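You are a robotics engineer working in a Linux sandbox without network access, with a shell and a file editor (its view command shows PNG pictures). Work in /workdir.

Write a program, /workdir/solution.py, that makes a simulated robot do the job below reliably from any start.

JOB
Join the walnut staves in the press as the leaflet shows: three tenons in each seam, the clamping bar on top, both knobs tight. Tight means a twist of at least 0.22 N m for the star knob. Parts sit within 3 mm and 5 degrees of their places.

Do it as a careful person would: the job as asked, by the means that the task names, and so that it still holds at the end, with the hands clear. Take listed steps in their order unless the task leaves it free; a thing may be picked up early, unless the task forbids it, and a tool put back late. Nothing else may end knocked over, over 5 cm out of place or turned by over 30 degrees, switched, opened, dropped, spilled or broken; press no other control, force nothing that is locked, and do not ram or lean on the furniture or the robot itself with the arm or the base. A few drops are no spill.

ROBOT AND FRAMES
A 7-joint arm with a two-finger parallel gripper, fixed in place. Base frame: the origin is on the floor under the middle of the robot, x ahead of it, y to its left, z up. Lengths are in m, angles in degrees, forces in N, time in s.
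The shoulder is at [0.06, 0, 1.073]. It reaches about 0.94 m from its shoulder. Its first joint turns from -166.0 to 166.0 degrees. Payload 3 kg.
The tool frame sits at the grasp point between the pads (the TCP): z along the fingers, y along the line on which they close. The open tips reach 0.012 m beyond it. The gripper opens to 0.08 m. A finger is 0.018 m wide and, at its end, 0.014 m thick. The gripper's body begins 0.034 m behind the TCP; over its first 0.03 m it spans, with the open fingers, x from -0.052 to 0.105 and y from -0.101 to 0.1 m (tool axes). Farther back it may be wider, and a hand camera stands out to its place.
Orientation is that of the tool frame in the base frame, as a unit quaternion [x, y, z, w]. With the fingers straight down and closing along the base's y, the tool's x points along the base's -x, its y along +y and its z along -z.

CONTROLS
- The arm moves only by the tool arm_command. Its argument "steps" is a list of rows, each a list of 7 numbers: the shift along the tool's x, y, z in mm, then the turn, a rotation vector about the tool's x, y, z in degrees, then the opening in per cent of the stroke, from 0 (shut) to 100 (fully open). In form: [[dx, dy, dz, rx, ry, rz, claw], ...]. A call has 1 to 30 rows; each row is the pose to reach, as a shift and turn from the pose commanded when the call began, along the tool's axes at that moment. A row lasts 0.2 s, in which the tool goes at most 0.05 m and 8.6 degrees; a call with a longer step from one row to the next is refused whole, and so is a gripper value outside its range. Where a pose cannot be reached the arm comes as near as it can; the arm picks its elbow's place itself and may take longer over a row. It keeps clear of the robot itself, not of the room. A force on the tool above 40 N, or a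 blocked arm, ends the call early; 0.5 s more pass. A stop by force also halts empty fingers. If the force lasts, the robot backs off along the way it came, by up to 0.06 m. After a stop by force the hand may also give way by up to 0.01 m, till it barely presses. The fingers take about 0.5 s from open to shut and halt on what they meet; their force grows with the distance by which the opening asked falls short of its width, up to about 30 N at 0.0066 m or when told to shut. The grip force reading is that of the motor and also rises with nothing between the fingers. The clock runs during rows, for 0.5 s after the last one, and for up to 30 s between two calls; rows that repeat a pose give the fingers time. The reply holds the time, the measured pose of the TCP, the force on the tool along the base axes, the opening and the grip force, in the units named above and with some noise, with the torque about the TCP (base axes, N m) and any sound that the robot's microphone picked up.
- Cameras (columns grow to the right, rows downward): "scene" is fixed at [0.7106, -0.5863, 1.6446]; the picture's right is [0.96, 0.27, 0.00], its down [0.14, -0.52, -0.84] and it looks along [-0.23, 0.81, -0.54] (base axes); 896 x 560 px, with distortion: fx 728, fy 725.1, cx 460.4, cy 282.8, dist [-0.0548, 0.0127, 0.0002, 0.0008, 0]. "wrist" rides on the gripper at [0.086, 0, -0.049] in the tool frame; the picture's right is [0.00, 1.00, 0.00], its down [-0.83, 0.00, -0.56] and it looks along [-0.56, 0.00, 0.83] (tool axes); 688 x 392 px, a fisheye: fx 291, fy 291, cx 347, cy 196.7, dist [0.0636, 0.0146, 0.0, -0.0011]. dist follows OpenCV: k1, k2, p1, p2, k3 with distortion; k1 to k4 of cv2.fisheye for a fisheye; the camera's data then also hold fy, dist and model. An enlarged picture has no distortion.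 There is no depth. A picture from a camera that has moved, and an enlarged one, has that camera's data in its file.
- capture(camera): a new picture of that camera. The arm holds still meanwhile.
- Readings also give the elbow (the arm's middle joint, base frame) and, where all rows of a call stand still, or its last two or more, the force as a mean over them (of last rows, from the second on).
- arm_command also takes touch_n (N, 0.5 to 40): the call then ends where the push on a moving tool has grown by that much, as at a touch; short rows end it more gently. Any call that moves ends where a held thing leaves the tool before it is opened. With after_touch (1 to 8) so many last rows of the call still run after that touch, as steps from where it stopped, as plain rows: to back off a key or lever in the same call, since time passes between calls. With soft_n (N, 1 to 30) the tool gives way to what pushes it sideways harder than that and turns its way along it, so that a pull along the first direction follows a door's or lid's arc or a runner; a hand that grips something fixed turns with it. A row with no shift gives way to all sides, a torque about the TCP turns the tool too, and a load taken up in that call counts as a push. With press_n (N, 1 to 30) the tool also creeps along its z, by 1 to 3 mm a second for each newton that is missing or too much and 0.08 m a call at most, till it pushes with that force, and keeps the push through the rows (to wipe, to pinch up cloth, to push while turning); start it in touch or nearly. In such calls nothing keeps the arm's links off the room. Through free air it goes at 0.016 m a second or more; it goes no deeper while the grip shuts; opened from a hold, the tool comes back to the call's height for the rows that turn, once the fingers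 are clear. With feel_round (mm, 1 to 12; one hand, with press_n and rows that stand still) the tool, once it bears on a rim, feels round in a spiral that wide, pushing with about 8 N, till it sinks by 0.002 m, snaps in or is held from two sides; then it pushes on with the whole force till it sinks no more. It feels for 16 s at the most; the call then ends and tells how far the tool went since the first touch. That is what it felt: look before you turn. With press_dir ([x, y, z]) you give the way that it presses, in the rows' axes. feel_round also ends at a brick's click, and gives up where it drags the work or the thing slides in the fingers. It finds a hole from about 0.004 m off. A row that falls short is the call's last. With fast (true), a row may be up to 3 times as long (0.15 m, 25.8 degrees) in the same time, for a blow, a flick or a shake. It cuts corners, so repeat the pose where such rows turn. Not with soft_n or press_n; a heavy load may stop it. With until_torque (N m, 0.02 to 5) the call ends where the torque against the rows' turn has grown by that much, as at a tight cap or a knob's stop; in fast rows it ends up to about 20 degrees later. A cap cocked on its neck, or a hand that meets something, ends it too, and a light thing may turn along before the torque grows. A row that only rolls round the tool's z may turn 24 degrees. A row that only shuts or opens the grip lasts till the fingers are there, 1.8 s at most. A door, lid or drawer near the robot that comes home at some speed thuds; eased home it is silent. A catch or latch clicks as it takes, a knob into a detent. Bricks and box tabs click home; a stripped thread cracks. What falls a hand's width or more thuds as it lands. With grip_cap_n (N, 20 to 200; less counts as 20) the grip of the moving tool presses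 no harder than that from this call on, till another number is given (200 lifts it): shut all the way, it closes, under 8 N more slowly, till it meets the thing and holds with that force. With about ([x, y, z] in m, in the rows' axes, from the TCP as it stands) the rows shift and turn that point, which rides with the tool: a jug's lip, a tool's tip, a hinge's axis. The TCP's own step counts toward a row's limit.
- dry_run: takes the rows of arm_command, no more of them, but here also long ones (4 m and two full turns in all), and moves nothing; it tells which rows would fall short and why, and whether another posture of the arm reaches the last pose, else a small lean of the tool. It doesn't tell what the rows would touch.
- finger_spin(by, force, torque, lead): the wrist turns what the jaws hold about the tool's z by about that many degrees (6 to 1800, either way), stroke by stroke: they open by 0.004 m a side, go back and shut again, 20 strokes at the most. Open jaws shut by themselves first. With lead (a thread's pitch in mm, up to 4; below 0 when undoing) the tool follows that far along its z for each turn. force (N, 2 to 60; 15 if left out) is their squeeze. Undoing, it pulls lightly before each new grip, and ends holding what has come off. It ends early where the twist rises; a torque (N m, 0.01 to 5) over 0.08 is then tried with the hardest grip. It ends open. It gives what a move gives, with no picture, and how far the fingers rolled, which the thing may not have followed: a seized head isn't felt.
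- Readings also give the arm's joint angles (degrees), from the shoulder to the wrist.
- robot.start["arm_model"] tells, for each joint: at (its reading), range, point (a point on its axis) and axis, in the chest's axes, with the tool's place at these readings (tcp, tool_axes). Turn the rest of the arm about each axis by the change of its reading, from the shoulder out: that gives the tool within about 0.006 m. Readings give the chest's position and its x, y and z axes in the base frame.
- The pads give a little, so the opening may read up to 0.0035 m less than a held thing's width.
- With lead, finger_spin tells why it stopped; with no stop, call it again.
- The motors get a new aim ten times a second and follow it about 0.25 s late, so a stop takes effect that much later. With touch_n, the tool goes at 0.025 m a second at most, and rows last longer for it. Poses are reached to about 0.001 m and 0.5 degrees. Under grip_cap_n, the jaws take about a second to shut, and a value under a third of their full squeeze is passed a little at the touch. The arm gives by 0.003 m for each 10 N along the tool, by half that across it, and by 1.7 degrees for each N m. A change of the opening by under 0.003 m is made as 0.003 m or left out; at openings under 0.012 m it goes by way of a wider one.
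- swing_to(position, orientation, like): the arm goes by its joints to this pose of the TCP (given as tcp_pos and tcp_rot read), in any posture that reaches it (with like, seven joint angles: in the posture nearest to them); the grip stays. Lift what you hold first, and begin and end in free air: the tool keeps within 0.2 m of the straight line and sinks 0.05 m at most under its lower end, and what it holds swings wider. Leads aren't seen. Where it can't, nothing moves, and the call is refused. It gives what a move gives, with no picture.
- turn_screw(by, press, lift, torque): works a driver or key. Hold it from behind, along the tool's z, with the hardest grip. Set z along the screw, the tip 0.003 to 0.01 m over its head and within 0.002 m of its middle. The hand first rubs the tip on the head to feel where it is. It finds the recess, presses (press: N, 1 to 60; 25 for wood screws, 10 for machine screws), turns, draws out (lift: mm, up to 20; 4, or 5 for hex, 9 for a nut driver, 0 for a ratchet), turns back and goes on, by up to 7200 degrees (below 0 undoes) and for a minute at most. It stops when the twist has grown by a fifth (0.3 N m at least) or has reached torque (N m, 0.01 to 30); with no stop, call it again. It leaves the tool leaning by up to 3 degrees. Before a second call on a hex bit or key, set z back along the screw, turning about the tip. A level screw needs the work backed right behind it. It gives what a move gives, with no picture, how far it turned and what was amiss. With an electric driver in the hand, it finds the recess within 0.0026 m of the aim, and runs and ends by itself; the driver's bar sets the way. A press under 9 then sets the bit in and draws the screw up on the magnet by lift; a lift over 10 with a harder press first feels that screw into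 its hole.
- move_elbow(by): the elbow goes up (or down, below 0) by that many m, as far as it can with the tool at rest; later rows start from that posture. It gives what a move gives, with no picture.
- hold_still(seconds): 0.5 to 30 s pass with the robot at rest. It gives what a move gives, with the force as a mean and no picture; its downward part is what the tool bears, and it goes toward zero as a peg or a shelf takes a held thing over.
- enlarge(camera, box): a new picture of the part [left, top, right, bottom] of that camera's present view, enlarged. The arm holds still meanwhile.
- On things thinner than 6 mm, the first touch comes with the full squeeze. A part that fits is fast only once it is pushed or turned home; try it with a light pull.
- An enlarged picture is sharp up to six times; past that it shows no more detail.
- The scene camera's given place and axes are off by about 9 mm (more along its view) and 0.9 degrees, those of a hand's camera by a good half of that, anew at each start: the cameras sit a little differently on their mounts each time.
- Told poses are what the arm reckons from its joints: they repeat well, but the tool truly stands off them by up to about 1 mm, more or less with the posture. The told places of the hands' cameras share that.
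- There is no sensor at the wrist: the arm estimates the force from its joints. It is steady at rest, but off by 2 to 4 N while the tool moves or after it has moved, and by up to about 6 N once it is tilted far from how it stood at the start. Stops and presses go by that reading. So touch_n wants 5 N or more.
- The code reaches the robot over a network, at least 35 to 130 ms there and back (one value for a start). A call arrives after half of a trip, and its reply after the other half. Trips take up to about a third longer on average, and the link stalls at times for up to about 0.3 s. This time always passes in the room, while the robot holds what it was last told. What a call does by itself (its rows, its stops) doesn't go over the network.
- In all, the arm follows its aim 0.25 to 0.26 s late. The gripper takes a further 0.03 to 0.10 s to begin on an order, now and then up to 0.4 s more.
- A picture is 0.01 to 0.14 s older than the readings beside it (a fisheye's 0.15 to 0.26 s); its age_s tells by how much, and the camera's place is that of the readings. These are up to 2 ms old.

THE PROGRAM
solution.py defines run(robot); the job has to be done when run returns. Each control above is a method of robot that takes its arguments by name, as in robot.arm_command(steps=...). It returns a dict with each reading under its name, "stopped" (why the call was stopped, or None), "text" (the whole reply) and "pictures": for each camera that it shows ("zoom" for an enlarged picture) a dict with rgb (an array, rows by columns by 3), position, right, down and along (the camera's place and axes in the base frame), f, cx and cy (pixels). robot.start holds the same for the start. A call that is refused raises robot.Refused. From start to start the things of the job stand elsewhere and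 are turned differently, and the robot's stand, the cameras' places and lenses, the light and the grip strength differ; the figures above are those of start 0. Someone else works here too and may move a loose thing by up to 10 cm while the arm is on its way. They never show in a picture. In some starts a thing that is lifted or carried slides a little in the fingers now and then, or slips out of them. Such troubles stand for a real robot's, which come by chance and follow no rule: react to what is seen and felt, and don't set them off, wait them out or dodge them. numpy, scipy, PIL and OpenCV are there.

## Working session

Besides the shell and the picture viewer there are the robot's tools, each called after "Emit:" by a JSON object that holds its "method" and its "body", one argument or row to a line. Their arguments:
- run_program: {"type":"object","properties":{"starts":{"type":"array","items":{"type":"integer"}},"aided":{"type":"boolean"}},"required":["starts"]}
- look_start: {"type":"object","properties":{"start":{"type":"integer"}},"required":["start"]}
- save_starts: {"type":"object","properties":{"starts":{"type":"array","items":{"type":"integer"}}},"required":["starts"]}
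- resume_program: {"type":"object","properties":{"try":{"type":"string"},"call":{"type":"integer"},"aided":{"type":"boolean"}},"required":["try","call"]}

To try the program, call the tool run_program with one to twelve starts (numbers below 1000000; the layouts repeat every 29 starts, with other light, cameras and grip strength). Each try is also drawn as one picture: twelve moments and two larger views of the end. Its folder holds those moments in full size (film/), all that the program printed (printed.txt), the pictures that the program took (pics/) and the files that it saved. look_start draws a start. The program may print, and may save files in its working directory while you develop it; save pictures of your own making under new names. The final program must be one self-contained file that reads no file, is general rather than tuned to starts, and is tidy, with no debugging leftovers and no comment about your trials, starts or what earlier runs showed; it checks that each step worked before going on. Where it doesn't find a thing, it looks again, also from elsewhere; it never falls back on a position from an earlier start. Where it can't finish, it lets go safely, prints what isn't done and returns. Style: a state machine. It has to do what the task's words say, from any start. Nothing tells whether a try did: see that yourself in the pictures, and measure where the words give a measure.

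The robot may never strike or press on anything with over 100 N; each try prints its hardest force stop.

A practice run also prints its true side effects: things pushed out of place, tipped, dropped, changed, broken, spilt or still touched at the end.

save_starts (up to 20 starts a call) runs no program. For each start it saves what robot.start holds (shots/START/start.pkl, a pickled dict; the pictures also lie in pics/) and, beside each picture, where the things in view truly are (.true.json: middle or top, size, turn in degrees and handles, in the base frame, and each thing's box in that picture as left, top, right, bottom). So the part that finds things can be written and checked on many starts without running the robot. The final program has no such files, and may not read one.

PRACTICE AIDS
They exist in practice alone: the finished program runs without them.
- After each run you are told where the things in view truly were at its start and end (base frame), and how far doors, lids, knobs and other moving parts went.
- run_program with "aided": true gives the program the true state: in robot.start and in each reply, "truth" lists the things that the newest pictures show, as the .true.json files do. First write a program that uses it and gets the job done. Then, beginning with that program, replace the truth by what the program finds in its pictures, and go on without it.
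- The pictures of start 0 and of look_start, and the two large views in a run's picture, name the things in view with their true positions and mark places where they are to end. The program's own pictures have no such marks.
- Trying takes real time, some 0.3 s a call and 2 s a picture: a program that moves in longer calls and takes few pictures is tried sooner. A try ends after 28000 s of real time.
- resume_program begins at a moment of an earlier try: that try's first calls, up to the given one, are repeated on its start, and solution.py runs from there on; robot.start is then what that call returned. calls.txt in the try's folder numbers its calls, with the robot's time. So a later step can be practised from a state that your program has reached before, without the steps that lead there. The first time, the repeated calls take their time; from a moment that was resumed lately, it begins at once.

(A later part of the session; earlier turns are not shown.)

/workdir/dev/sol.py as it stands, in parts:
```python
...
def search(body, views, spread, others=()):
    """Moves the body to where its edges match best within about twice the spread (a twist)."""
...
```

Emit:
{"method": "run_program", "body": {
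  "starts": [160,164,169,170,171,172,173,174,175,176,177,178]
}}

```text
start 160: the program ran to its end; ended at 1682 s after 840 calls; force stops 0; side effects: pn knob0 on the floor; picture: runs/041_start160/film.png
truly, at the start (base frame, m): outer walnut stave middle [0.084, 0.599, 0.768], turned 58.0 degrees; small loose tenon middle [0.469, 0.219, 0.772], turned -79.0 degrees; small loose tenon middle [0.516, 0.228, 0.772], turned -79.0 degrees; small loose tenon middle [0.563, 0.237, 0.772], turned -79.0 degrees; inner walnut stave middle [-0.044, 0.769, 0.768], turned 7.0 degrees; small loose tenon middle [0.477, 0.178, 0.772], turned -79.0 degrees; small loose tenon middle [0.524, 0.187, 0.772], turned -79.0 degrees; small loose tenon middle [0.571, 0.196, 0.772], turned -79.0 degrees; inner walnut stave middle [0.404, 0.096, 0.768], turned -51.0 degrees; small loose tenon middle [0.484, 0.137, 0.772], turned -79.0 degrees; small loose tenon middle [0.532, 0.146, 0.772], turned -79.0 degrees; small loose tenon middle [0.579, 0.155, 0.772], turned -79.0 degrees; outer walnut stave middle [0.056, 0.682, 0.768], turned 46.0 degrees; maple clamping bar middle [0.246, 0.372, 0.751], turned 131.0 degrees; star knob middle [0.409, 0.625, 0.751], turned -125.0 degrees; star knob middle [0.48, 0.476, 0.751], turned 120.0 degrees
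truly, at the end (base frame, m): outer walnut stave middle [0.32, 0.475, 0.786], turned -45.0 degrees; inner walnut stave middle [0.32, 0.476, 0.842], turned -45.0 degrees; inner walnut stave middle [0.32, 0.476, 0.898], turned -45.0 degrees; outer walnut stave middle [0.32, 0.477, 0.954], turned -45.0 degrees; maple clamping bar middle [0.32, 0.474, 0.993], turned 135.0 degrees; star knob middle [0.197, 0.598, 1.017], turned 116.0 degrees; tenon holder middle [0.524, 0.187, 0.752], turned -79.0 degrees
Trouble in state lift: the arm was stopped: stopped in row 6: the held thing left the tool; the commanded pose is now the measured one
Trouble in state run_down: the knob cannot be made out on its rod
Trouble in state run_down: the knob cannot be made out on its rod
Trouble in state run_down: the knob cannot be made out on its rod
Trouble in state run_down: the knob cannot be made out on its rod
Trouble in state run_down: the knob cannot be made out on its rod
Trouble in state run_down: the knob cannot be made out on its rod
Trouble in state run_down: the knob cannot be made out on its rod
Trouble in state run_down: the knob cannot be made out on its rod
Trouble in state run_down: the knob cannot be made out on its rod
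Trouble in state run_down: the knob cannot be made out on its rod
stopped on purpose
real 1448s, of that in calls 1184s, 840 calls
sim time 1682.1

start 164: the program ran to its end; ended at 1390 s after 576 calls; force stops 0; side effects: none; picture: runs/041_start164/film.png
truly, at the start (base frame, m): outer walnut stave middle [0.591, 0.302, 0.768], turned -8.0 degrees; small loose tenon middle [0.6, -0.254, 0.772], turned -124.0 degrees; small loose tenon middle [0.64, -0.281, 0.772], turned -124.0 degrees; small loose tenon middle [0.68, -0.308, 0.772], turned -124.0 degrees; inner walnut stave middle [0.583, 0.551, 0.768], turned -14.0 degrees; small loose tenon middle [0.577, -0.289, 0.772], turned -124.0 degrees; small loose tenon middle [0.616, -0.316, 0.772], turned -124.0 degrees; small loose tenon middle [0.656, -0.343, 0.772], turned -124.0 degrees; inner walnut stave middle [0.575, -0.181, 0.768], turned -4.0 degrees; small loose tenon middle [0.553, -0.323, 0.772], turned -124.0 degrees; small loose tenon middle [0.593, -0.35, 0.772], turned -124.0 degrees; small loose tenon middle [0.632, -0.377, 0.772], turned -124.0 degrees; outer walnut stave middle [0.575, 0.409, 0.768], turned 3.0 degrees; maple clamping bar middle [0.682, 0.059, 0.751], turned -91.0 degrees; star knob middle [0.508, -0.033, 0.751], turned 127.0 degrees; star knob middle [0.493, 0.053, 0.751], turned 80.0 degrees
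truly, at the end (base frame, m): outer walnut stave middle [0.612, 0.06, 0.786], turned -90.0 degrees; inner walnut stave middle [0.613, 0.06, 0.898], turned -90.0 degrees; inner walnut stave middle [0.613, 0.059, 0.842], turned -90.0 degrees; outer walnut stave middle [0.614, 0.06, 0.954], turned 90.0 degrees; maple clamping bar middle [0.613, 0.06, 0.993], turned 90.0 degrees; star knob middle [0.612, 0.234, 1.015], turned -117.0 degrees; star knob middle [0.612, -0.114, 1.015], turned 2.0 degrees
The panel is joined and both knobs are tight.
real 1242s, of that in calls 1070s, 576 calls
sim time 1390.4

start 169: the program ran to its end; ended at 1459 s after 607 calls; force stops 0; side effects: none; picture: runs/041_start169/film.png
truly, at the start (base frame, m): outer walnut stave middle [0.385, 0.603, 0.768], turned -36.0 degrees; small loose tenon middle [0.485, 0.212, 0.772], turned -44.0 degrees; small loose tenon middle [0.518, 0.246, 0.772], turned -44.0 degrees; small loose tenon middle [0.552, 0.28, 0.772], turned -44.0 degrees; inner walnut stave middle [-0.008, 0.805, 0.768], turned -145.0 degrees; small loose tenon middle [0.515, 0.182, 0.772], turned -44.0 degrees; small loose tenon middle [0.548, 0.217, 0.772], turned -44.0 degrees; small loose tenon middle [0.582, 0.251, 0.772], turned -44.0 degrees; inner walnut stave middle [0.565, 0.375, 0.768], turned 47.0 degrees; small loose tenon middle [0.545, 0.153, 0.772], turned -44.0 degrees; small loose tenon middle [0.578, 0.187, 0.772], turned -44.0 degrees; small loose tenon middle [0.612, 0.222, 0.772], turned -44.0 degrees; outer walnut stave middle [0.109, 0.762, 0.768], turned 54.0 degrees; maple clamping bar middle [0.28, 0.42, 0.751], turned -43.0 degrees; star knob middle [0.066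, 0.547, 0.751], turned -179.0 degrees; star knob middle [0.699, 0.38, 0.751], turned 125.0 degrees
truly, at the end (base frame, m): outer walnut stave middle [0.355, 0.51, 0.786], turned -45.0 degrees; inner walnut stave middle [0.355, 0.511, 0.898], turned 135.0 degrees; inner walnut stave middle [0.356, 0.51, 0.842], turned -45.0 degrees; outer walnut stave middle [0.355, 0.511, 0.954], turned -45.0 degrees; maple clamping bar middle [0.355, 0.511, 0.993], turned -45.0 degrees; star knob middle [0.232, 0.634, 1.015], turned -113.0 degrees; star knob middle [0.478, 0.387, 1.015], turned 84.0 degrees
Trouble in state approach: the arm was stopped: out of reach, approached as far as the arm can
The panel is joined and both knobs are tight.
real 1277s, of that in calls 1125s, 607 calls
sim time 1459.0

start 170: the program ran to its end; ended at 1476 s after 631 calls; force stops 0; side effects: none; picture: runs/041_start170/film.png
truly, at the start (base frame, m): outer walnut stave middle [0.158, 0.604, 0.768], turned 44.0 degrees; small loose tenon middle [0.531, 0.147, 0.772], turned -60.0 degrees; small loose tenon middle [0.572, 0.172, 0.772], turned -60.0 degrees; small loose tenon middle [0.614, 0.196, 0.772], turned -60.0 degrees; inner walnut stave middle [0.033, 0.814, 0.768], turned -164.0 degrees; small loose tenon middle [0.552, 0.111, 0.772], turned -60.0 degrees; small loose tenon middle [0.593, 0.135, 0.772], turned -60.0 degrees; small loose tenon middle [0.635, 0.16, 0.772], turned -60.0 degrees; inner walnut stave middle [0.594, 0.438, 0.768], turned 102.0 degrees; small loose tenon middle [0.573, 0.075, 0.772], turned -60.0 degrees; small loose tenon middle [0.615, 0.099, 0.772], turned -60.0 degrees; small loose tenon middle [0.656, 0.124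, 0.772], turned -60.0 degrees; outer walnut stave middle [0.123, 0.66, 0.768], turned 36.0 degrees; maple clamping bar middle [0.326, 0.39, 0.751], turned -45.0 degrees; star knob middle [0.202, 0.417, 0.751], turned -10.0 degrees; star knob middle [0.34, 0.26, 0.751], turned 92.0 degrees
truly, at the end (base frame, m): outer walnut stave middle [0.39, 0.476, 0.786], turned -45.0 degrees; inner walnut stave middle [0.391, 0.476, 0.898], turned 135.0 degrees; inner walnut stave middle [0.39, 0.477, 0.842], turned 135.0 degrees; outer walnut stave middle [0.391, 0.476, 0.954], turned -45.0 degrees; maple clamping bar middle [0.39, 0.474, 0.993], turned -45.0 degrees; star knob middle [0.267, 0.598, 1.015], turned 81.0 degrees; star knob middle [0.513, 0.352, 1.015], turned 54.0 degrees
Trouble in state carry: the arm was stopped: stopped in row 3: the held thing left the tool; the commanded pose is now the measured one
Trouble in state seat: the inner stave does not go down into its seat
Trouble in state lift: the arm was stopped: stopped in row 6: the held thing left the tool; the commanded pose is now the measured one
The panel is joined and both knobs are tight.
real 1298s, of that in calls 1136s, 631 calls
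sim time 1476.0

start 171: the program ran to its end; ended at 1313 s after 539 calls; force stops 0; side effects: none; picture: runs/041_start171/film.png
truly, at the start (base frame, m): outer walnut stave middle [0.173, 0.631, 0.768], turned 52.0 degrees; small loose tenon middle [0.571, 0.125, 0.772], turned -39.0 degrees; small loose tenon middle [0.601, 0.162, 0.772], turned -39.0 degrees; small loose tenon middle [0.631, 0.2, 0.772], turned -39.0 degrees; inner walnut stave middle [0.01, 0.748, 0.768], turned 17.0 degrees; small loose tenon middle [0.603, 0.099, 0.772], turned -39.0 degrees; small loose tenon middle [0.634, 0.136, 0.772], turned -39.0 degrees; small loose tenon middle [0.664, 0.173, 0.772], turned -39.0 degrees; inner walnut stave middle [0.592, 0.409, 0.768], turned -46.0 degrees; small loose tenon middle [0.636, 0.072, 0.772], turned -39.0 degrees; small loose tenon middle [0.666, 0.11, 0.772], turned -39.0 degrees; small loose tenon middle [0.696, 0.147, 0.772], turned -39.0 degrees; outer walnut stave middle [0.118, 0.67, 0.768], turned 46.0 degrees; maple clamping bar middle [0.351, 0.348, 0.751], turned -42.0 degrees; star knob middle [0.167, 0.409, 0.751], turned 43.0 degrees; star knob middle [0.453, 0.124, 0.751], turned -96.0 degrees
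truly, at the end (base frame, m): outer walnut stave middle [0.39, 0.476, 0.786], turned -45.0 degrees; inner walnut stave middle [0.389, 0.476, 0.842], turned -45.0 degrees; inner walnut stave middle [0.389, 0.476, 0.898], turned -45.0 degrees; outer walnut stave middle [0.39, 0.475, 0.954], turned -45.0 degrees; maple clamping bar middle [0.39, 0.475, 0.993], turned -45.0 degrees; star knob middle [0.513, 0.352, 1.015], turned -7.0 degrees; star knob middle [0.267, 0.598, 1.015], turned -29.0 degrees
The panel is joined and both knobs are tight.
real 1182s, of that in calls 1017s, 539 calls
sim time 1313.2

start 172: the program ran to its end; ended at 1348 s after 550 calls; force stops 0; side effects: none; picture: runs/041_start172/film.png
truly, at the start (base frame, m): outer walnut stave middle [0.226, 0.653, 0.768], turned 50.0 degrees; small loose tenon middle [0.539, 0.164, 0.772], turned -69.0 degrees; small loose tenon middle [0.584, 0.181, 0.772], turned -69.0 degrees; small loose tenon middle [0.629, 0.198, 0.772], turned -69.0 degrees; inner walnut stave middle [0.043, 0.847, 0.768], turned 20.0 degrees; small loose tenon middle [0.554, 0.124, 0.772], turned -69.0 degrees; small loose tenon middle [0.599, 0.142, 0.772], turned -69.0 degrees; small loose tenon middle [0.644, 0.159, 0.772], turned -69.0 degrees; inner walnut stave middle [0.459, 0.611, 0.768], turned 144.0 degrees; small loose tenon middle [0.57, 0.085, 0.772], turned -69.0 degrees; small loose tenon middle [0.614, 0.102, 0.772], turned -69.0 degrees; small loose tenon middle [0.659, 0.12, 0.772], turned -69.0 degrees; outer walnut stave middle [0.147, 0.678, 0.768], turned 40.0 degrees; maple clamping bar middle [0.4, 0.41, 0.751], turned -46.0 degrees; star knob middle [0.349, 0.35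, 0.751], turned -124.0 degrees; star knob middle [0.258, 0.403, 0.751], turned 131.0 degrees
truly, at the end (base frame, m): outer walnut stave middle [0.426, 0.511, 0.786], turned -45.0 degrees; inner walnut stave middle [0.427, 0.511, 0.898], turned -45.0 degrees; inner walnut stave middle [0.425, 0.512, 0.842], turned 135.0 degrees; outer walnut stave middle [0.426, 0.511, 0.954], turned -45.0 degrees; maple clamping bar middle [0.425, 0.51, 0.993], turned 135.0 degrees; star knob middle [0.549, 0.388, 1.015], turned 111.0 degrees
The panel is joined and both knobs are tight.
real 1189s, of that in calls 1038s, 550 calls
sim time 1347.9

start 173: the program ran to its end; ended at 1407 s after 580 calls; force stops 0; side effects: none; picture: runs/041_start173/film.png
truly, at the start (base frame, m): outer walnut stave middle [0.238, 0.681, 0.768], turned 41.0 degrees; small loose tenon middle [0.562, 0.226, 0.772], turned -59.0 degrees; small loose tenon middle [0.603, 0.251, 0.772], turned -59.0 degrees; small loose tenon middle [0.644, 0.275, 0.772], turned -59.0 degrees; inner walnut stave middle [0.07, 0.801, 0.768], turned -168.0 degrees; small loose tenon middle [0.584, 0.19, 0.772], turned -59.0 degrees; small loose tenon middle [0.625, 0.215, 0.772], turned -59.0 degrees; small loose tenon middle [0.666, 0.239, 0.772], turned -59.0 degrees; inner walnut stave middle [0.847, 0.424, 0.768], turned -29.0 degrees; small loose tenon middle [0.605, 0.154, 0.772], turned -59.0 degrees; small loose tenon middle [0.646, 0.179, 0.772], turned -59.0 degrees; small loose tenon middle [0.688, 0.203, 0.772], turned -59.0 degrees; outer walnut stave middle [0.199, 0.74, 0.768], turned 49.0 degrees; maple clamping bar middle [0.406, 0.448, 0.751], turned -42.0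 degrees; star knob middle [0.529, 0.68, 0.751], turned 169.0 degrees; star knob middle [0.345, 0.376, 0.751], turned 27.0 degrees
truly, at the end (base frame, m): outer walnut stave middle [0.462, 0.546, 0.786], turned -45.0 degrees; inner walnut stave middle [0.461, 0.547, 0.842], turned 135.0 degrees; inner walnut stave middle [0.46, 0.548, 0.898], turned -45.0 degrees; outer walnut stave middle [0.461, 0.547, 0.954], turned -45.0 degrees; maple clamping bar middle [0.46, 0.546, 0.993], turned -45.0 degrees; star knob middle [0.584, 0.423, 1.015], turned 113.0 degrees; star knob middle [0.338, 0.669, 1.015], turned 41.0 degrees
The panel is joined and both knobs are tight.
real 1266s, of that in calls 1056s, 580 calls
sim time 1407.1

start 174: the program ran to its end; ended at 1572 s after 653 calls; force stops 0; side effects: none; picture: runs/041_start174/film.png
truly, at the start (base frame, m): outer walnut stave middle [0.226, 0.735, 0.768], turned 49.0 degrees; small loose tenon middle [0.663, 0.353, 0.772], turned -43.0 degrees; small loose tenon middle [0.696, 0.389, 0.772], turned -43.0 degrees; small loose tenon middle [0.728, 0.424, 0.772], turned -43.0 degrees; inner walnut stave middle [0.079, 0.833, 0.768], turned 35.0 degrees; small loose tenon middle [0.694, 0.325, 0.772], turned -43.0 degrees; small loose tenon middle [0.727, 0.36, 0.772], turned -43.0 degrees; small loose tenon middle [0.759, 0.396, 0.772], turned -43.0 degrees; inner walnut stave middle [0.562, 0.357, 0.768], turned 41.0 degrees; small loose tenon middle [0.725, 0.297, 0.772], turned -43.0 degrees; small loose tenon middle [0.758, 0.332, 0.772], turned -43.0 degrees; small loose tenon middle [0.79, 0.367, 0.772], turned -43.0 degrees; outer walnut stave middle [0.193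, 0.798, 0.768], turned 49.0 degrees; maple clamping bar middle [0.366, 0.494, 0.751], turned -48.0 degrees; star knob middle [0.205, 0.531, 0.751], turned -28.0 degrees; star knob middle [0.387, 0.362, 0.751], turned 141.0 degrees
truly, at the end (base frame, m): outer walnut stave middle [0.426, 0.582, 0.786], turned -45.0 degrees; inner walnut stave middle [0.425, 0.583, 0.898], turned -45.0 degrees; inner walnut stave middle [0.425, 0.582, 0.842], turned -45.0 degrees; outer walnut stave middle [0.426, 0.582, 0.954], turned -45.0 degrees; maple clamping bar middle [0.425, 0.582, 0.993], turned 135.0 degrees; star knob middle [0.549, 0.458, 1.015], turned -38.0 degrees; star knob middle [0.303, 0.704, 1.015], turned -171.0 degrees
Trouble in state lift: the arm was stopped: stopped in row 5: the held thing left the tool; the commanded pose is now the measured one
Trouble in state carry: the arm was stopped: stopped in row 7: the held thing left the tool; the commanded pose is now the measured one
The panel is joined and both knobs are tight.
real 1364s, of that in calls 1194s, 653 calls
sim time 1572.1

start 175: the program ran to its end; ended at 1458 s after 581 calls; force stops 0; side effects: none; picture: runs/041_start175/film.png
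truly, at the start (base frame, m): outer walnut stave middle [0.502, 0.344, 0.768], turned -2.0 degrees; small loose tenon middle [0.531, -0.336, 0.772], turned -55.0 degrees; small loose tenon middle [0.571, -0.308, 0.772], turned -55.0 degrees; small loose tenon middle [0.61, -0.281, 0.772], turned -55.0 degrees; inner walnut stave middle [0.545, 0.509, 0.768], turned -13.0 degrees; small loose tenon middle [0.556, -0.37, 0.772], turned -55.0 degrees; small loose tenon middle [0.595, -0.343, 0.772], turned -55.0 degrees; small loose tenon middle [0.634, -0.315, 0.772], turned -55.0 degrees; inner walnut stave middle [0.628, -0.209, 0.768], turned 0.0 degrees; small loose tenon middle [0.58, -0.404, 0.772], turned -55.0 degrees; small loose tenon middle [0.619, -0.377, 0.772], turned -55.0 degrees; small loose tenon middle [0.658, -0.349, 0.772], turned -55.0 degrees; outer walnut stave middle [0.49, 0.418, 0.768], turned 5.0 degrees; maple clamping bar middle [0.467, 0.081, 0.751], turned -91.0 degrees; star knob middle [0.4, 0.216, 0.751], turned -140.0 degrees; star knob middle [0.375, 0.034, 0.751], turned -55.0 degrees
truly, at the end (base frame, m): outer walnut stave middle [0.562, 0.059, 0.786], turned -90.0 degrees; inner walnut stave middle [0.563, 0.06, 0.842], turned -90.0 degrees; inner walnut stave middle [0.563, 0.061, 0.898], turned 90.0 degrees; outer walnut stave middle [0.563, 0.06, 0.954], turned -90.0 degrees; maple clamping bar middle [0.562, 0.06, 0.993], turned -90.0 degrees; star knob middle [0.562, 0.234, 1.015], turned -123.0 degrees; star knob middle [0.562, -0.114, 1.015], turned -47.0 degrees
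The panel is joined and both knobs are tight.
real 1257s, of that in calls 1104s, 581 calls
sim time 1458.0

start 176: the program ran to its end; ended at 1352 s after 532 calls; force stops 0; side effects: none; picture: runs/041_start176/film.png
truly, at the start (base frame, m): outer walnut stave middle [0.146, 0.58, 0.768], turned -130.0 degrees; small loose tenon middle [0.595, 0.166, 0.772], turned -41.0 degrees; small loose tenon middle [0.626, 0.202, 0.772], turned -41.0 degrees; small loose tenon middle [0.658, 0.239, 0.772], turned -41.0 degrees; inner walnut stave middle [0.033, 0.674, 0.768], turned 51.0 degrees; small loose tenon middle [0.627, 0.139, 0.772], turned -41.0 degrees; small loose tenon middle [0.658, 0.175, 0.772], turned -41.0 degrees; small loose tenon middle [0.689, 0.211, 0.772], turned -41.0 degrees; inner walnut stave middle [0.558, 0.25, 0.768], turned 43.0 degrees; small loose tenon middle [0.659, 0.111, 0.772], turned -41.0 degrees; small loose tenon middle [0.69, 0.147, 0.772], turned -41.0 degrees; small loose tenon middle [0.721, 0.184, 0.772], turned -41.0 degrees; outer walnut stave middle [0.099, 0.631, 0.768], turned 46.0 degrees; maple clamping bar middle [0.288, 0.35, 0.751], turned -48.0 degrees; star knob middle [0.17, 0.355, 0.751], turned 113.0 degrees; star knob middle [0.488, 0.079, 0.751], turned -58.0 degrees
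truly, at the end (base frame, m): outer walnut stave middle [0.355, 0.441, 0.786], turned 135.0 degrees; inner walnut stave middle [0.354, 0.441, 0.842], turned -45.0 degrees; inner walnut stave middle [0.356, 0.44, 0.898], turned -45.0 degrees; outer walnut stave middle [0.355, 0.441, 0.954], turned -45.0 degrees; maple clamping bar middle [0.355, 0.441, 0.993], turned -45.0 degrees; star knob middle [0.232, 0.563, 1.015], turned -135.0 degrees; star knob middle [0.478, 0.317, 1.015], turned -82.0 degrees
The panel is joined and both knobs are tight.
real 1189s, of that in calls 1046s, 532 calls
sim time 1352.0

start 177: the program ran to its end; ended at 1388 s after 575 calls; force stops 0; side effects: none; picture: runs/041_start177/film.png
truly, at the start (base frame, m): outer walnut stave middle [0.155, 0.672, 0.768], turned 44.0 degrees; small loose tenon middle [0.592, 0.225, 0.772], turned -49.0 degrees; small loose tenon middle [0.628, 0.257, 0.772], turned -49.0 degrees; small loose tenon middle [0.664, 0.289, 0.772], turned -49.0 degrees; inner walnut stave middle [0.027, 0.822, 0.768], turned 46.0 degrees; small loose tenon middle [0.62, 0.194, 0.772], turned -49.0 degrees; small loose tenon middle [0.656, 0.226, 0.772], turned -49.0 degrees; small loose tenon middle [0.692, 0.257, 0.772], turned -49.0 degrees; inner walnut stave middle [0.597, 0.348, 0.768], turned 53.0 degrees; small loose tenon middle [0.648, 0.162, 0.772], turned -49.0 degrees; small loose tenon middle [0.684, 0.194, 0.772], turned -49.0 degrees; small loose tenon middle [0.72, 0.226, 0.772], turned -49.0 degrees; outer walnut stave middle [0.094, 0.742, 0.768], turned 43.0 degrees; maple clamping bar middle [0.29, 0.473, 0.751], turned -44.0 degrees; star knob middle [0.332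, 0.736, 0.751], turned 84.0 degrees; star knob middle [0.269, 0.401, 0.751], turned 20.0 degrees
truly, at the end (base frame, m): outer walnut stave middle [0.391, 0.546, 0.786], turned -45.0 degrees; inner walnut stave middle [0.39, 0.547, 0.898], turned -45.0 degrees; inner walnut stave middle [0.39, 0.547, 0.842], turned 135.0 degrees; outer walnut stave middle [0.391, 0.546, 0.954], turned -45.0 degrees; maple clamping bar middle [0.391, 0.545, 0.993], turned 135.0 degrees; star knob middle [0.513, 0.423, 1.015], turned 22.0 degrees
The panel is joined and both knobs are tight.
real 1209s, of that in calls 1048s, 575 calls
sim time 1388.2

start 178: the program ran to its end; ended at 1345 s after 569 calls; force stops 0; side effects: none; picture: runs/041_start178/film.png
truly, at the start (base frame, m): outer walnut stave middle [0.121, 0.706, 0.768], turned 38.0 degrees; small loose tenon middle [0.527, 0.196, 0.772], turned -18.0 degrees; small loose tenon middle [0.541, 0.242, 0.772], turned -18.0 degrees; small loose tenon middle [0.556, 0.288, 0.772], turned -18.0 degrees; inner walnut stave middle [-0.022, 0.798, 0.768], turned 38.0 degrees; small loose tenon middle [0.567, 0.184, 0.772], turned -18.0 degrees; small loose tenon middle [0.582, 0.229, 0.772], turned -18.0 degrees; small loose tenon middle [0.596, 0.275, 0.772], turned -18.0 degrees; inner walnut stave middle [0.509, 0.372, 0.768], turned 57.0 degrees; small loose tenon middle [0.607, 0.171, 0.772], turned -18.0 degrees; small loose tenon middle [0.622, 0.217, 0.772], turned -18.0 degrees; small loose tenon middle [0.636, 0.262, 0.772], turned -18.0 degrees; outer walnut stave middle [0.065, 0.752, 0.768], turned 41.0 degrees; maple clamping bar middle [0.242, 0.481, 0.751], turned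 -45.0 degrees; star knob middle [0.277, 0.325, 0.751], turned -59.0 degrees; star knob middle [0.181, 0.452, 0.751], turned -9.0 degrees
truly, at the end (base frame, m): outer walnut stave middle [0.319, 0.547, 0.786], turned -45.0 degrees; inner walnut stave middle [0.32, 0.546, 0.842], turned -45.0 degrees; inner walnut stave middle [0.32, 0.547, 0.898], turned 135.0 degrees; outer walnut stave middle [0.321, 0.547, 0.954], turned -45.0 degrees; maple clamping bar middle [0.319, 0.546, 0.993], turned 135.0 degrees; star knob middle [0.443, 0.423, 1.015], turned -35.0 degrees
Trouble in state calibrate: the pictures of the press do not agree
The panel is joined and both knobs are tight.
real 1194s, of that in calls 1036s, 569 calls
sim time 1344.9
```

```bash
cd /workdir; W=200 dev/lg 041_start160 0 9999 | grep -n "errand seat knob" ; W=210 dev/lg 041_start160 0 9999 | awk '/errand seat knob/{f=1} f' | head -90
```

```text
382:[505 1036s] errand seat knob Face at [166.7 205.3 5.1 -0.1 -0.1 -14.2] lean0 o0 slant0 l0 sw-25 m1.0 cost0.0 -> [-174 0 276 0 0 90]
406:[548 1190s] errand seat knob Face at [243.3 190.9 5 -0.1 -0.1 -0.3] lean0 o0 slant0 l0 sw-25 m1.0 cost0.0 -> [174 0 276 0 0 60]
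422:[583 1247s] errand seat knob Face at [275 197.5 4.9 0 0 -9.5] lean0 o0 slant0 l0 sw-25 m1.0 cost0.0 -> [174 0 276 0 0 60]
[505 1036s] errand seat knob Face at [166.7 205.3 5.1 -0.1 -0.1 -14.2] lean0 o0 slant0 l0 sw-25 m1.0 cost0.0 -> [-174 0 276 0 0 90]
[505 1036s] approach
[512 1045s] confirm True [164.3 203.9 5.2 -0.1 -0.1 -14.1] 0.99
[512 1045s] grasp
[513 1050s] touch [0.4 0.3 0.1 -0.1 -0.2 0.1] F [2.1, 1.4, 1.5] w 0.0508
[514 1051s] lift
[515 1053s] check_load
[516 1053s] load None [-0.5 0.03 -0.3 0.02 -0.27 -0.04] [0.98 161] w 0.0372
[516 1053s] carry
[516 1053s] deliver seat [-174 0 276 0 0 90] lean 0 slant 0 sw 0.0 miny 0
[524 1068s] aim
[526 1070s] load None [-0.65 0.02 -0.36 -0.09 -0.14 0.07] [0.96 161] w 0.0372
[528 1074s] load None [-0.57 0.02 -0.33 -0.08 -0.24 0.14] [0.98 161] w 0.0372
[528 1074s] seat
[530 1080s] stop: stopped in row 9: the force on the tool changed by as much as was asked; the commanded pose now lies on the row's line, as far along as the tool got heard: None F [2.6, 1.7, 2.6] w 0.0372 at [
[530 1080s] touch [-0.4 0.3 -2.7 -0.4 -0.1 -0.2] F [2.6, 1.7, 2.6] w 0.0372
[530 1080s] start_knob
[532 1085s] stop: stopped in row 3: the force on the tool changed by as much as was asked; the commanded pose now lies on the row's line, as far along as the tool got heard: None F [2.1, -1.1, -0.1] w 0.0372 at
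[532 1085s] touch [0 0 6 0 0 0] F [2.1, -1.1, -0.1] w 0.0372
[535 1090s] run_down
[538 1094s] built [-173.5 -1.3 275.8 -0.1 -0.1 -29.9] True 0.99
[539 1098s] touch [-0.3 0.4 0.6 0.2 0.3 -0.1] F [1.2, 0.8, 1.2] w 0.0512
[548 1190s] built [-174.3 -2.2 270.8 0 -0.1 -19.1] True 0.98
[548 1190s] choose
[548 1190s] errand seat knob Face at [243.3 190.9 5 -0.1 -0.1 -0.3] lean0 o0 slant0 l0 sw-25 m1.0 cost0.0 -> [174 0 276 0 0 60]
[548 1190s] approach
[555 1202s] confirm True [240.7 189.4 5.3 -0.1 -0.1 0] 0.97
[555 1202s] grasp
[556 1206s] touch [-0.2 0.8 -0.2 -0.2 0.4 -0.1] F [2.1, 1.7, 1.4] w 0.0521
[557 1208s] lift
[558 1209s] stop: stopped in row 6: the held thing left the tool; the commanded pose is now the measured one heard: None F [2.4, 1.6, -0.5] w 0.0 at [240.9 189.6 31.7]
[558 1209s] TROUBLE lift the arm was stopped: stopped in row 6: the held thing left the tool; the commanded pose is now the measured one
[558 1209s] recover
[560 1214s] touch [0.1 0.1 -0.3 0 0 0] F [2.1, 3.4, 0.7] w 0.0099
[560 1214s] survey
[580 1238s] leaflet [-314.9 150.4 -11.3 59.9 0.6 0.4]
[580 1238s] stock knob [275 197.5 4.9 0 0 -9.5] 0.45
[580 1238s] stock rack [350 -57.3 7.6 -0.1 -0.1 145.6] 0.98
[583 1247s] rack [349.6 -57.1 7.3 -0.1 -0.1 145.7] []
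[583 1247s] choose
[583 1247s] errand seat knob Face at [275 197.5 4.9 0 0 -9.5] lean0 o0 slant0 l0 sw-25 m1.0 cost0.0 -> [174 0 276 0 0 60]
[583 1247s] approach
[589 1259s] confirm True [274.5 196.4 4.8 0 0 -6.6] 0.76
[589 1259s] grasp
[590 1263s] touch [0 0.2 0.4 0 0 0.2] F [3.4, 3.1, 0.1] w 0.0512
[591 1264s] lift
[592 1266s] check_load
[593 1266s] load None [-0.46 0.24 0.7 0.01 0.16 -0.36] [0.41 171] w 0.04
[593 1266s] carry
[593 1266s] deliver seat [174 0 276 0 0 60] lean 0 slant 0 sw 0.0 miny -135.0
[600 1285s] aim
[602 1287s] load None [-0.46 0.24 0.7 0.01 0.16 -0.36] [0.29 171] w 0.0394
[604 1295s] load None [-0.46 0.24 0.7 0.01 0.16 -0.36] [0.36 171] w 0.0394
[604 1295s] cpu 10s
[604 1295s] seat
[606 1303s] stop: stopped in row 9: the force on the tool changed by as much as was asked; the commanded pose now lies on the row's line, as far along as the tool got heard: None F [1.8, 1.9, 1.6] w 0.0391 at [
[606 1303s] touch [0.4 0.3 -5.2 0.2 0.2 0] F [1.8, 1.9, 1.6] w 0.0391
[607 1306s] press {'rows': 12} [0.3 0 2.1 0.2 -0.3 0] F [1.2, 1.4, 4.9] w 0.0391
[607 1306s] start_knob
[609 1312s] touch [0 0.7 2.2 0.1 0.4 0.1] F [2.4, 3.1, -0.4] w 0.0378
[611 1314s] stop: heard: thud, thud F [2.1, 3.5, 0.9] w 0.0518 at [175.4 1.2 272.8]
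[612 1316s] stop: heard: thud F [3.1, 0.7, 0.5] w 0.0518 at [175.3 1.4 327.7]
[612 1316s] run_down
[615 1320s] built [175.4 1.8 277.6 0 -0.1 -60] False 0.14
[615 1320s] TROUBLE run_down the knob cannot be made out on its rod
[615 1320s] recover
[616 1321s] survey
[633 1343s] leaflet [-314.9 150.4 -11.3 59.9 0.6 0.4]
[633 1343s] stock rack [350.1 -56.9 7.6 -0.1 0 145.7] 0.9
[636 1351s] rack [349.5 -57.1 7.4 -0.1 0 145.7] []
[636 1351s] choose
[636 1351s] run_down
[639 1359s] built [175.4 1.8 277.6 0 -0.1 -60] False 0.15
[639 1359s] TROUBLE run_down the knob cannot be made out on its rod
[639 1359s] recover
[640 1360s] survey
[658 1384s] leaflet [-314.9 150.4 -11.3 59.9 0.6 0.4]
[658 1384s] stock rack [350.1 -57.1 7.7 -0.1 0 145.7] 0.91
[661 1392s] rack [349.6 -57 7.4 -0.1 0 145.7] []
[661 1392s] choose
[661 1392s] run_down
[664 1400s] built [175.4 1.8 277.6 0 -0.1 -60] False 0.14
[664 1400s] TROUBLE run_down the knob cannot be made out on its rod
[664 1400s] recover
[665 1401s] survey
[683 1424s] leaflet [-314.9 150.4 -11.3 59.9 0.6 0.4]
[683 1424s] stock rack [350.3 -57 7.4 -0.1 0 145.6] 0.96
[686 1432s] rack [349.7 -57.1 7.2 -0.1 0 145.7] []
[686 1432s] choose
[686 1432s] run_down
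```

View /workdir/runs/041_start160/film.png

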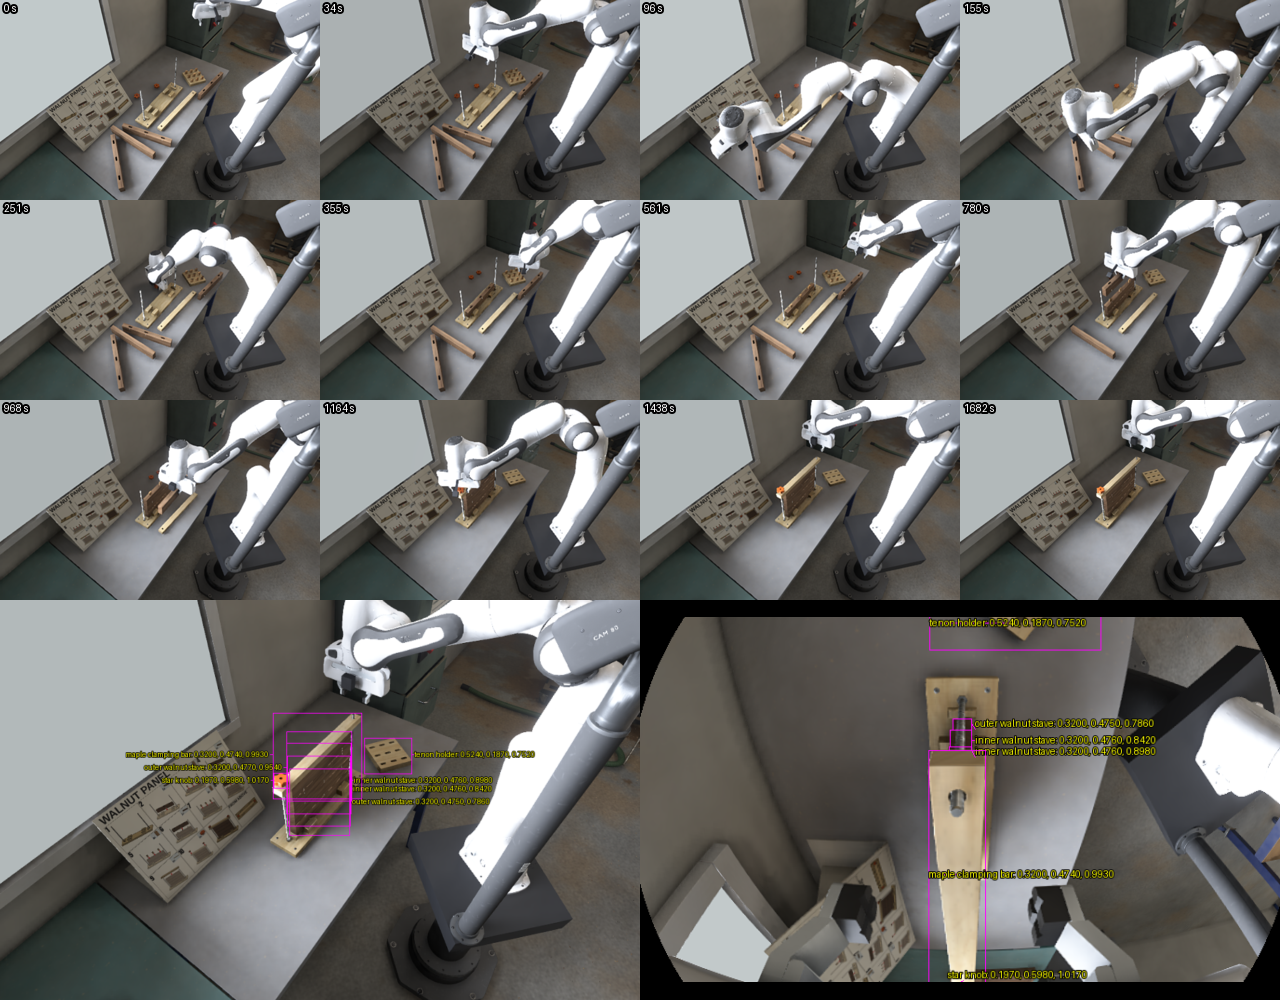

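```bash
cd /workdir; cat dev/mo.py | head -20; python3 - <<'E'
import cv2,numpy as np
ims=[cv2.resize(cv2.imread(f'runs/041_start160/ov/{n}.jpg'),(688,392)) for n in ('555_confirm','589_confirm','593_load','604_load')]
cv2.imwrite('/tmp/o.png',np.vstack([np.hstack(ims[:2]),np.hstack(ims[2:])]))
E
```

```text
import sys,cv2,numpy as np,glob
# mo.py out size cols files...
size,cols=int(sys.argv[1]),int(sys.argv[2]); ims=[]
for f in sys.argv[3:]:
    im=cv2.imread(f); im=cv2.resize(im,(size,size),interpolation=cv2.INTER_AREA); cv2.putText(im,f.split('/')[-1][:22],(3,14),0,0.45,(255,255,0),1); ims.append(im)
while len(ims)%cols: ims.append(np.zeros_like(ims[0]))
cv2.imwrite('/workdir/view/a.jpg',np.vstack([np.hstack(ims[i:i+cols]) for i in range(0,len(ims),cols)]),[1,88])
```

View /tmp/o.png

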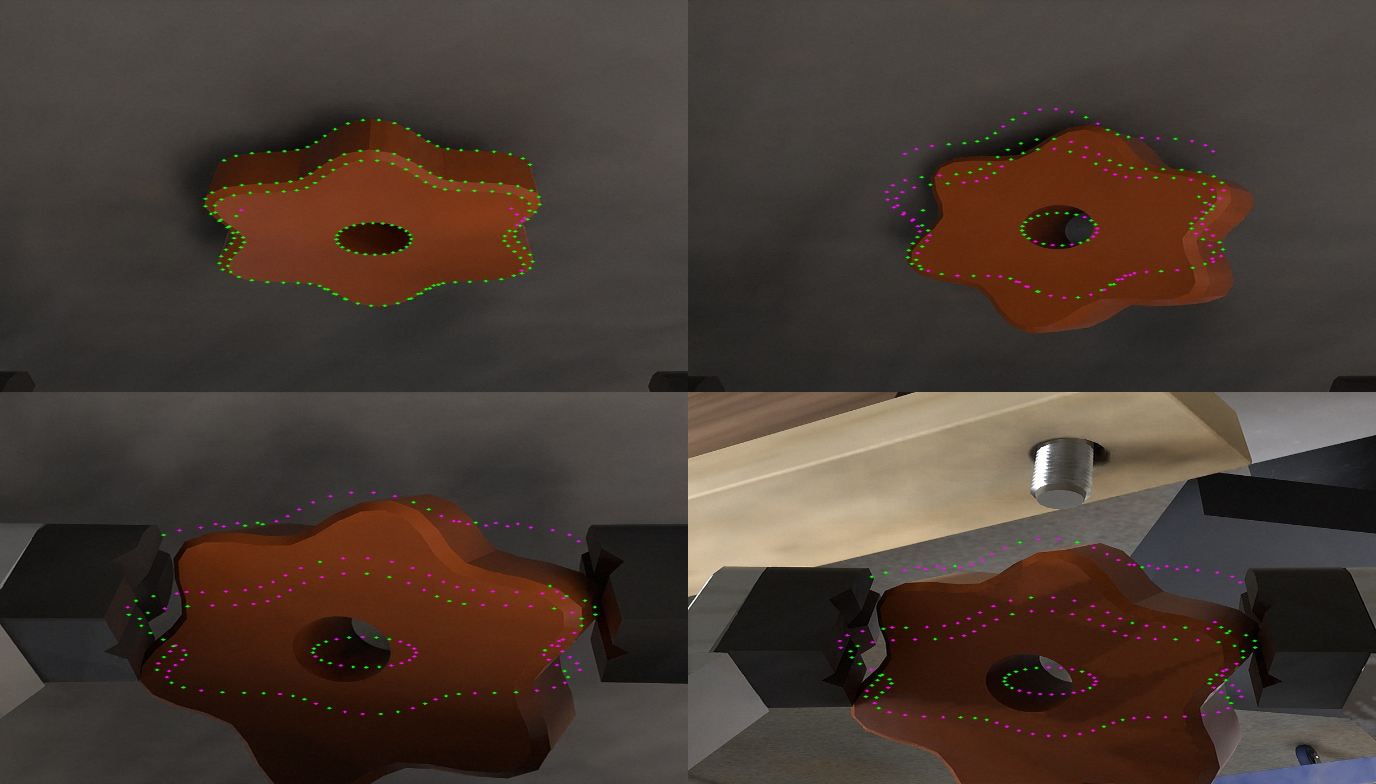

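```bash
cd /workdir; cat > /tmp/s.py <<'E'
import glob,re,collections,numpy as np
C=collections.defaultdict(list); L=collections.defaultdict(list); pulls=[]; B=collections.defaultdict(list)
for f in sorted(glob.glob('runs/0[34]*/log.txt')):
    kind=None; state=None; stop=False
    for l in open(f):
        m=re.search(r'errand (\w+) (.*?) (Face|Edge|TipG) at .* lean(\d+)',l)
        if m: kind=m.group(2).split()[-1]+('' if m.group(4)=='0' and m.group(1)!='turn' else ' fallen')
        m=re.match(r'\[\d+ \d+s\] (\w+)$',l)
        if m: state=m.group(1); stop=False
        if 'stop:' in l: stop=True
        m=re.search(r'confirm (\w+) \[.*\] ([\d.]+)',l)
        if m: C[kind,m.group(1)].append((float(m.group(2)),f[5:18]))
        m=re.search(r'built \[.*\] (\w+) ([\d.]+)',l)
        if m: B[kind,m.group(1)].append((float(m.group(2)),f[5:18]))
        m=re.search(r'load \w+ \[.*\] \[ *([\d.]+)',l)
        if m: L[kind].append((float(m.group(1)),f[5:18]))
        m=re.search(r'touch \[(.*?)\]',l)
        if m and state=='start_knob': pulls.append((float(m.group(1).split()[2]),stop))
for n,D in (('confirm',C),('load',L),('built',B)):
  for k,v in D.items():
    v.sort(); print(n,k,len(v),[x[0] for x in v[:9]],np.median([x[0] for x in v]),v[0][1])
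print(sorted(pulls)[:12],len(pulls))
E
python3 /tmp/s.py; W=250 dev/lg 041_start169 0 9999 | grep -B8 -A6 TROUBLE; W=250 dev/lg 041_start170 0 9999 | grep -B22 -A16 "TROUBLE seat"; W=250 dev/lg 041_start178 0 50 | head
```

```text
confirm ('bar', 'True') 65 [0.36, 0.63, 0.77, 0.85, 0.86, 0.86, 0.94, 0.96, 0.97] 1.0 033_start149/
confirm ('stave', 'True') 141 [0.2, 0.37, 0.84, 0.9, 1.0, 1.0, 1.0, 1.0, 1.0] 1.0 041_start171/
confirm ('tenon', 'True') 364 [0.75, 0.82, 0.85, 0.86, 0.86, 0.86, 0.86, 0.87, 0.87] 0.98 030_start8/lo
confirm ('tenon fallen', 'True') 113 [0.47, 0.66, 0.67, 0.71, 0.73, 0.73, 0.75, 0.75, 0.76] 0.97 030_start12/l
confirm ('knob', 'True') 77 [0.76, 0.95, 0.95, 0.95, 0.96, 0.96, 0.96, 0.96, 0.96] 0.99 041_start160/
confirm ('tenon fallen', 'False') 1 [0.4] 0.4 030_start12/l
confirm ('stave fallen', 'True') 29 [0.37, 0.52, 0.66, 0.79, 0.98, 0.98, 0.99, 1.0, 1.0] 1.0 030_start6/lo
confirm ('bar fallen', 'True') 1 [0.95] 0.95 040_start166/
confirm ('knob', 'False') 2 [0.0, 0.0] 0.0 040_start166/
confirm ('stave', 'False') 1 [0.01] 0.01 041_start160/
load bar 126 [0.94, 0.96, 0.98, 0.98, 0.98, 1.0, 1.0, 1.0, 1.0] 1.0 041_start174/
load stave 293 [0.29, 0.5, 0.53, 0.57, 0.59, 0.71, 0.75, 0.76, 0.76] 1.0 040_start160/
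load tenon 701 [0.89, 0.9, 0.9, 0.9, 0.91, 0.94, 0.94, 0.94, 0.94] 0.99 030_start8/lo
load tenon fallen 95 [0.38, 0.49, 0.55, 0.6, 0.65, 0.8, 0.81, 0.86, 0.89] 0.99 030_start8/lo
load knob 201 [0.29, 0.36, 0.41, 0.94, 0.95, 0.95, 0.95, 0.95, 0.95] 0.98 041_start160/
load stave fallen 57 [0.94, 0.94, 0.95, 0.95, 0.97, 0.97, 0.97, 0.97, 0.97] 1.0 041_start170/
load bar fallen 2 [1.0, 1.0] 1.0 040_start166/
built ('stave', 'True') 138 [0.98, 0.98, 0.99, 0.99, 0.99, 0.99, 1.0, 1.0, 1.0] 1.0 040_start163/
built ('tenon', 'True') 340 [0.73, 0.74, 0.76, 0.78, 0.8, 0.81, 0.81, 0.83, 0.83] 0.95 041_start170/
built ('stave fallen', 'True') 18 [0.99, 0.99, 1.0, 1.0, 1.0, 1.0, 1.0, 1.0, 1.0] 1.0 030_start8/lo
built ('tenon fallen', 'True') 1 [0.92] 0.92 030_start6/lo
built ('bar', 'True') 26 [0.96, 0.96, 0.97, 0.97, 0.97, 0.99, 0.99, 0.99, 0.99] 0.99 040_start157/
built ('knob', 'True') 212 [0.94, 0.96, 0.96, 0.97, 0.97, 0.97, 0.97, 0.97, 0.97] 0.99 033_start156/
built (None, 'True') 2 [0.98, 0.98] 0.98 039_start153/
built ('bar fallen', 'True') 1 [1.0] 1.0 040_start166/
built ('knob', 'False') 10 [0.14, 0.14, 0.14, 0.14, 0.14, 0.15, 0.15, 0.16, 0.16] 0.14500000000000002 041_start160/
[(2.2, False), (5.9, False), (6.0, False), (6.0, True), (6.0, True), (6.0, True), (6.0, True), (6.0, True), (6.0, True), (6.0, True), (6.0, True), (6.0, True)] 46
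[396 812s] load None [0.05 0.27 0.2 0 0.16 -0.1] [1 59] w 0.032
[396 812s] seat
[398 819s] touch [0.2 0.1 -2.4 -0.1 -0.3 0.1] F [1.5, -0.1, 3.1] w 0.032
[400 824s] check_seat
[407 832s] built [-0.6 -0.4 245.9 0.8 -0.1 -0.2] True 0.99
[407 832s] choose
[407 832s] errand seat knob Face at [335.8 151.1 5 0 0 49.5] lean0 o0 slant0 l0 sw25 m1.0 cost0.0 -> [-174 0 276 0 0 90]
[407 832s] approach
[409 841s] TROUBLE approach the arm was stopped: out of reach, approached as far as the arm can
[409 841s] recover
[411 844s] touch [0.5 1.8 14.9 0 0 0] F [0.1, 0.8, -1.9] w 0.0609
[411 844s] survey
[433 875s] leaflet [-356.8 173.1 -13.8 59.7 0.5 0.3]
[433 875s] stock knob [335.8 151.2 5 0 0 49.6] 0.84
[433 875s] stock knob [-230.2 -177.9 4.7 0 0 -13.9] 0.74
[318 621s] stock bar [323 191 3.9 0 -0.4 179.9] 0.96
[318 621s] stock rack [383.5 -96.4 7.4 -0.2 -0.1 165.4] 0.96
[322 630s] rack [383.9 -96.4 7.2 -0.2 0 165.4] [(0.85), (0.89), (0.94)]
[322 630s] choose
[322 630s] errand seat inner stave Face at [-492.7 -13.2 36.3 0.4 0.3 61.4] lean1 o0 slant8 l7 sw0 m1.0 cost1.4 -> [0 0 168 0 0 0]
[322 630s] approach
[329 644s] confirm True [-492.3 -13.9 36.9 0.4 0.3 61.3] 1.0
[329 644s] grasp
[330 650s] touch [-0.3 0.1 -0.3 0.1 0 0.1] F [-2.4, 1.2, 0.1] w 0.0414
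[331 651s] lift
[332 653s] check_load
[333 653s] load None [-0.08 0.01 -0.53 0 -0.27 -0.07] [1 84] w 0.0238
[333 653s] carry
[333 653s] deliver seat [0 0 168 0 0 0] lean 0 slant 0 sw 0.0 miny -135.0
[336 664s] aim
[337 664s] load None [0.1 0.04 -0.39 0 0 -0.11] [0.94 84] w 0.0238
[337 664s] seat
[339 668s] stop: stopped in row 8: the force on the tool changed by as much as was asked; the commanded pose now lies on the row's line, as far along as the tool got heard: None F [-1.9, 3.1, -0.8] w 0.0238 at [-0.2 0.6 170.3]
[339 668s] touch [-0.2 -0.3 -21.5 0.1 0 0.2] F [-1.9, 3.1, -0.8] w 0.0238
[340 671s] press {'rows': 12} [-0.9 0.7 18.3 0.3 0 -0.2] F [-3.6, 1.6, 12.3] w 0.0238
[341 677s] stop: stopped in row 5: it sank and bears again, or is held from two sides; the commanded pose is now the measured one heard: None F [-0.8, 1.9, -1.5] w 0.0238 at [-5.1 0.7 162.4]
[341 677s] press {'feel_round': 3} [-5.2 0.4 10.6 0.3 -0.6 0.2] F [-0.8, 1.9, -1.5] w 0.0238
[341 677s] TROUBLE seat the inner stave does not go down into its seat
[341 677s] recover
[342 680s] touch [-0.4 0.1 -0.2 0 0.1 0] F [-2.7, 2.7, -3.2] w 0.0238
[342 680s] check_load
[343 680s] load None [-1.16 0.09 -0.39 0.01 -3.86 -0.16] [0.95 86] w 0.0238
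[343 680s] carry
[343 680s] deliver seat [0 0 168 0 0 0] lean 0 slant 4 sw 0.0 miny -0.1
[345 684s] aim
[346 684s] load None [-1.13 0.07 -0.39 0 -3.84 -0.15] [0.97 86] w 0.0238
[346 684s] seat
[348 690s] stop: stopped in row 12: the force on the tool changed by as much as was asked; the commanded pose now lies on the row's line, as far along as the tool got heard: None F [-1.7, -0.1, -1.9] w 0.0238 at [-0.3 0.6 151.4]
[348 690s] touch [-0.6 -0.3 -2.7 0.1 0 0.4] F [-1.7, -0.1, -1.9] w 0.0238
[350 693s] check_seat
[351 693s] built [-0.1 0.6 167.2 0.1 0 -0.3] True 1.0
[351 693s] choose
[351 693s] errand seat tenon Face at [355.6 -39.9 35.2 -0.2 0 165.5] lean0 o0 slant0 l0 sw0 m1.0 cost0.0 -> [-100 0 187.2 0 0 0]
[351 693s] approach
[0 0s] calibrate
[18 26s] TROUBLE calibrate the pictures of the press do not agree
[18 26s] recover
[18 26s] calibrate
[34 52s] mounts [-2.3 2.1 -2.1 -0.3 0.3 0.4] [320.256 546.144 757.96 0.02 -0.024 -44.821]
[34 52s] survey
```

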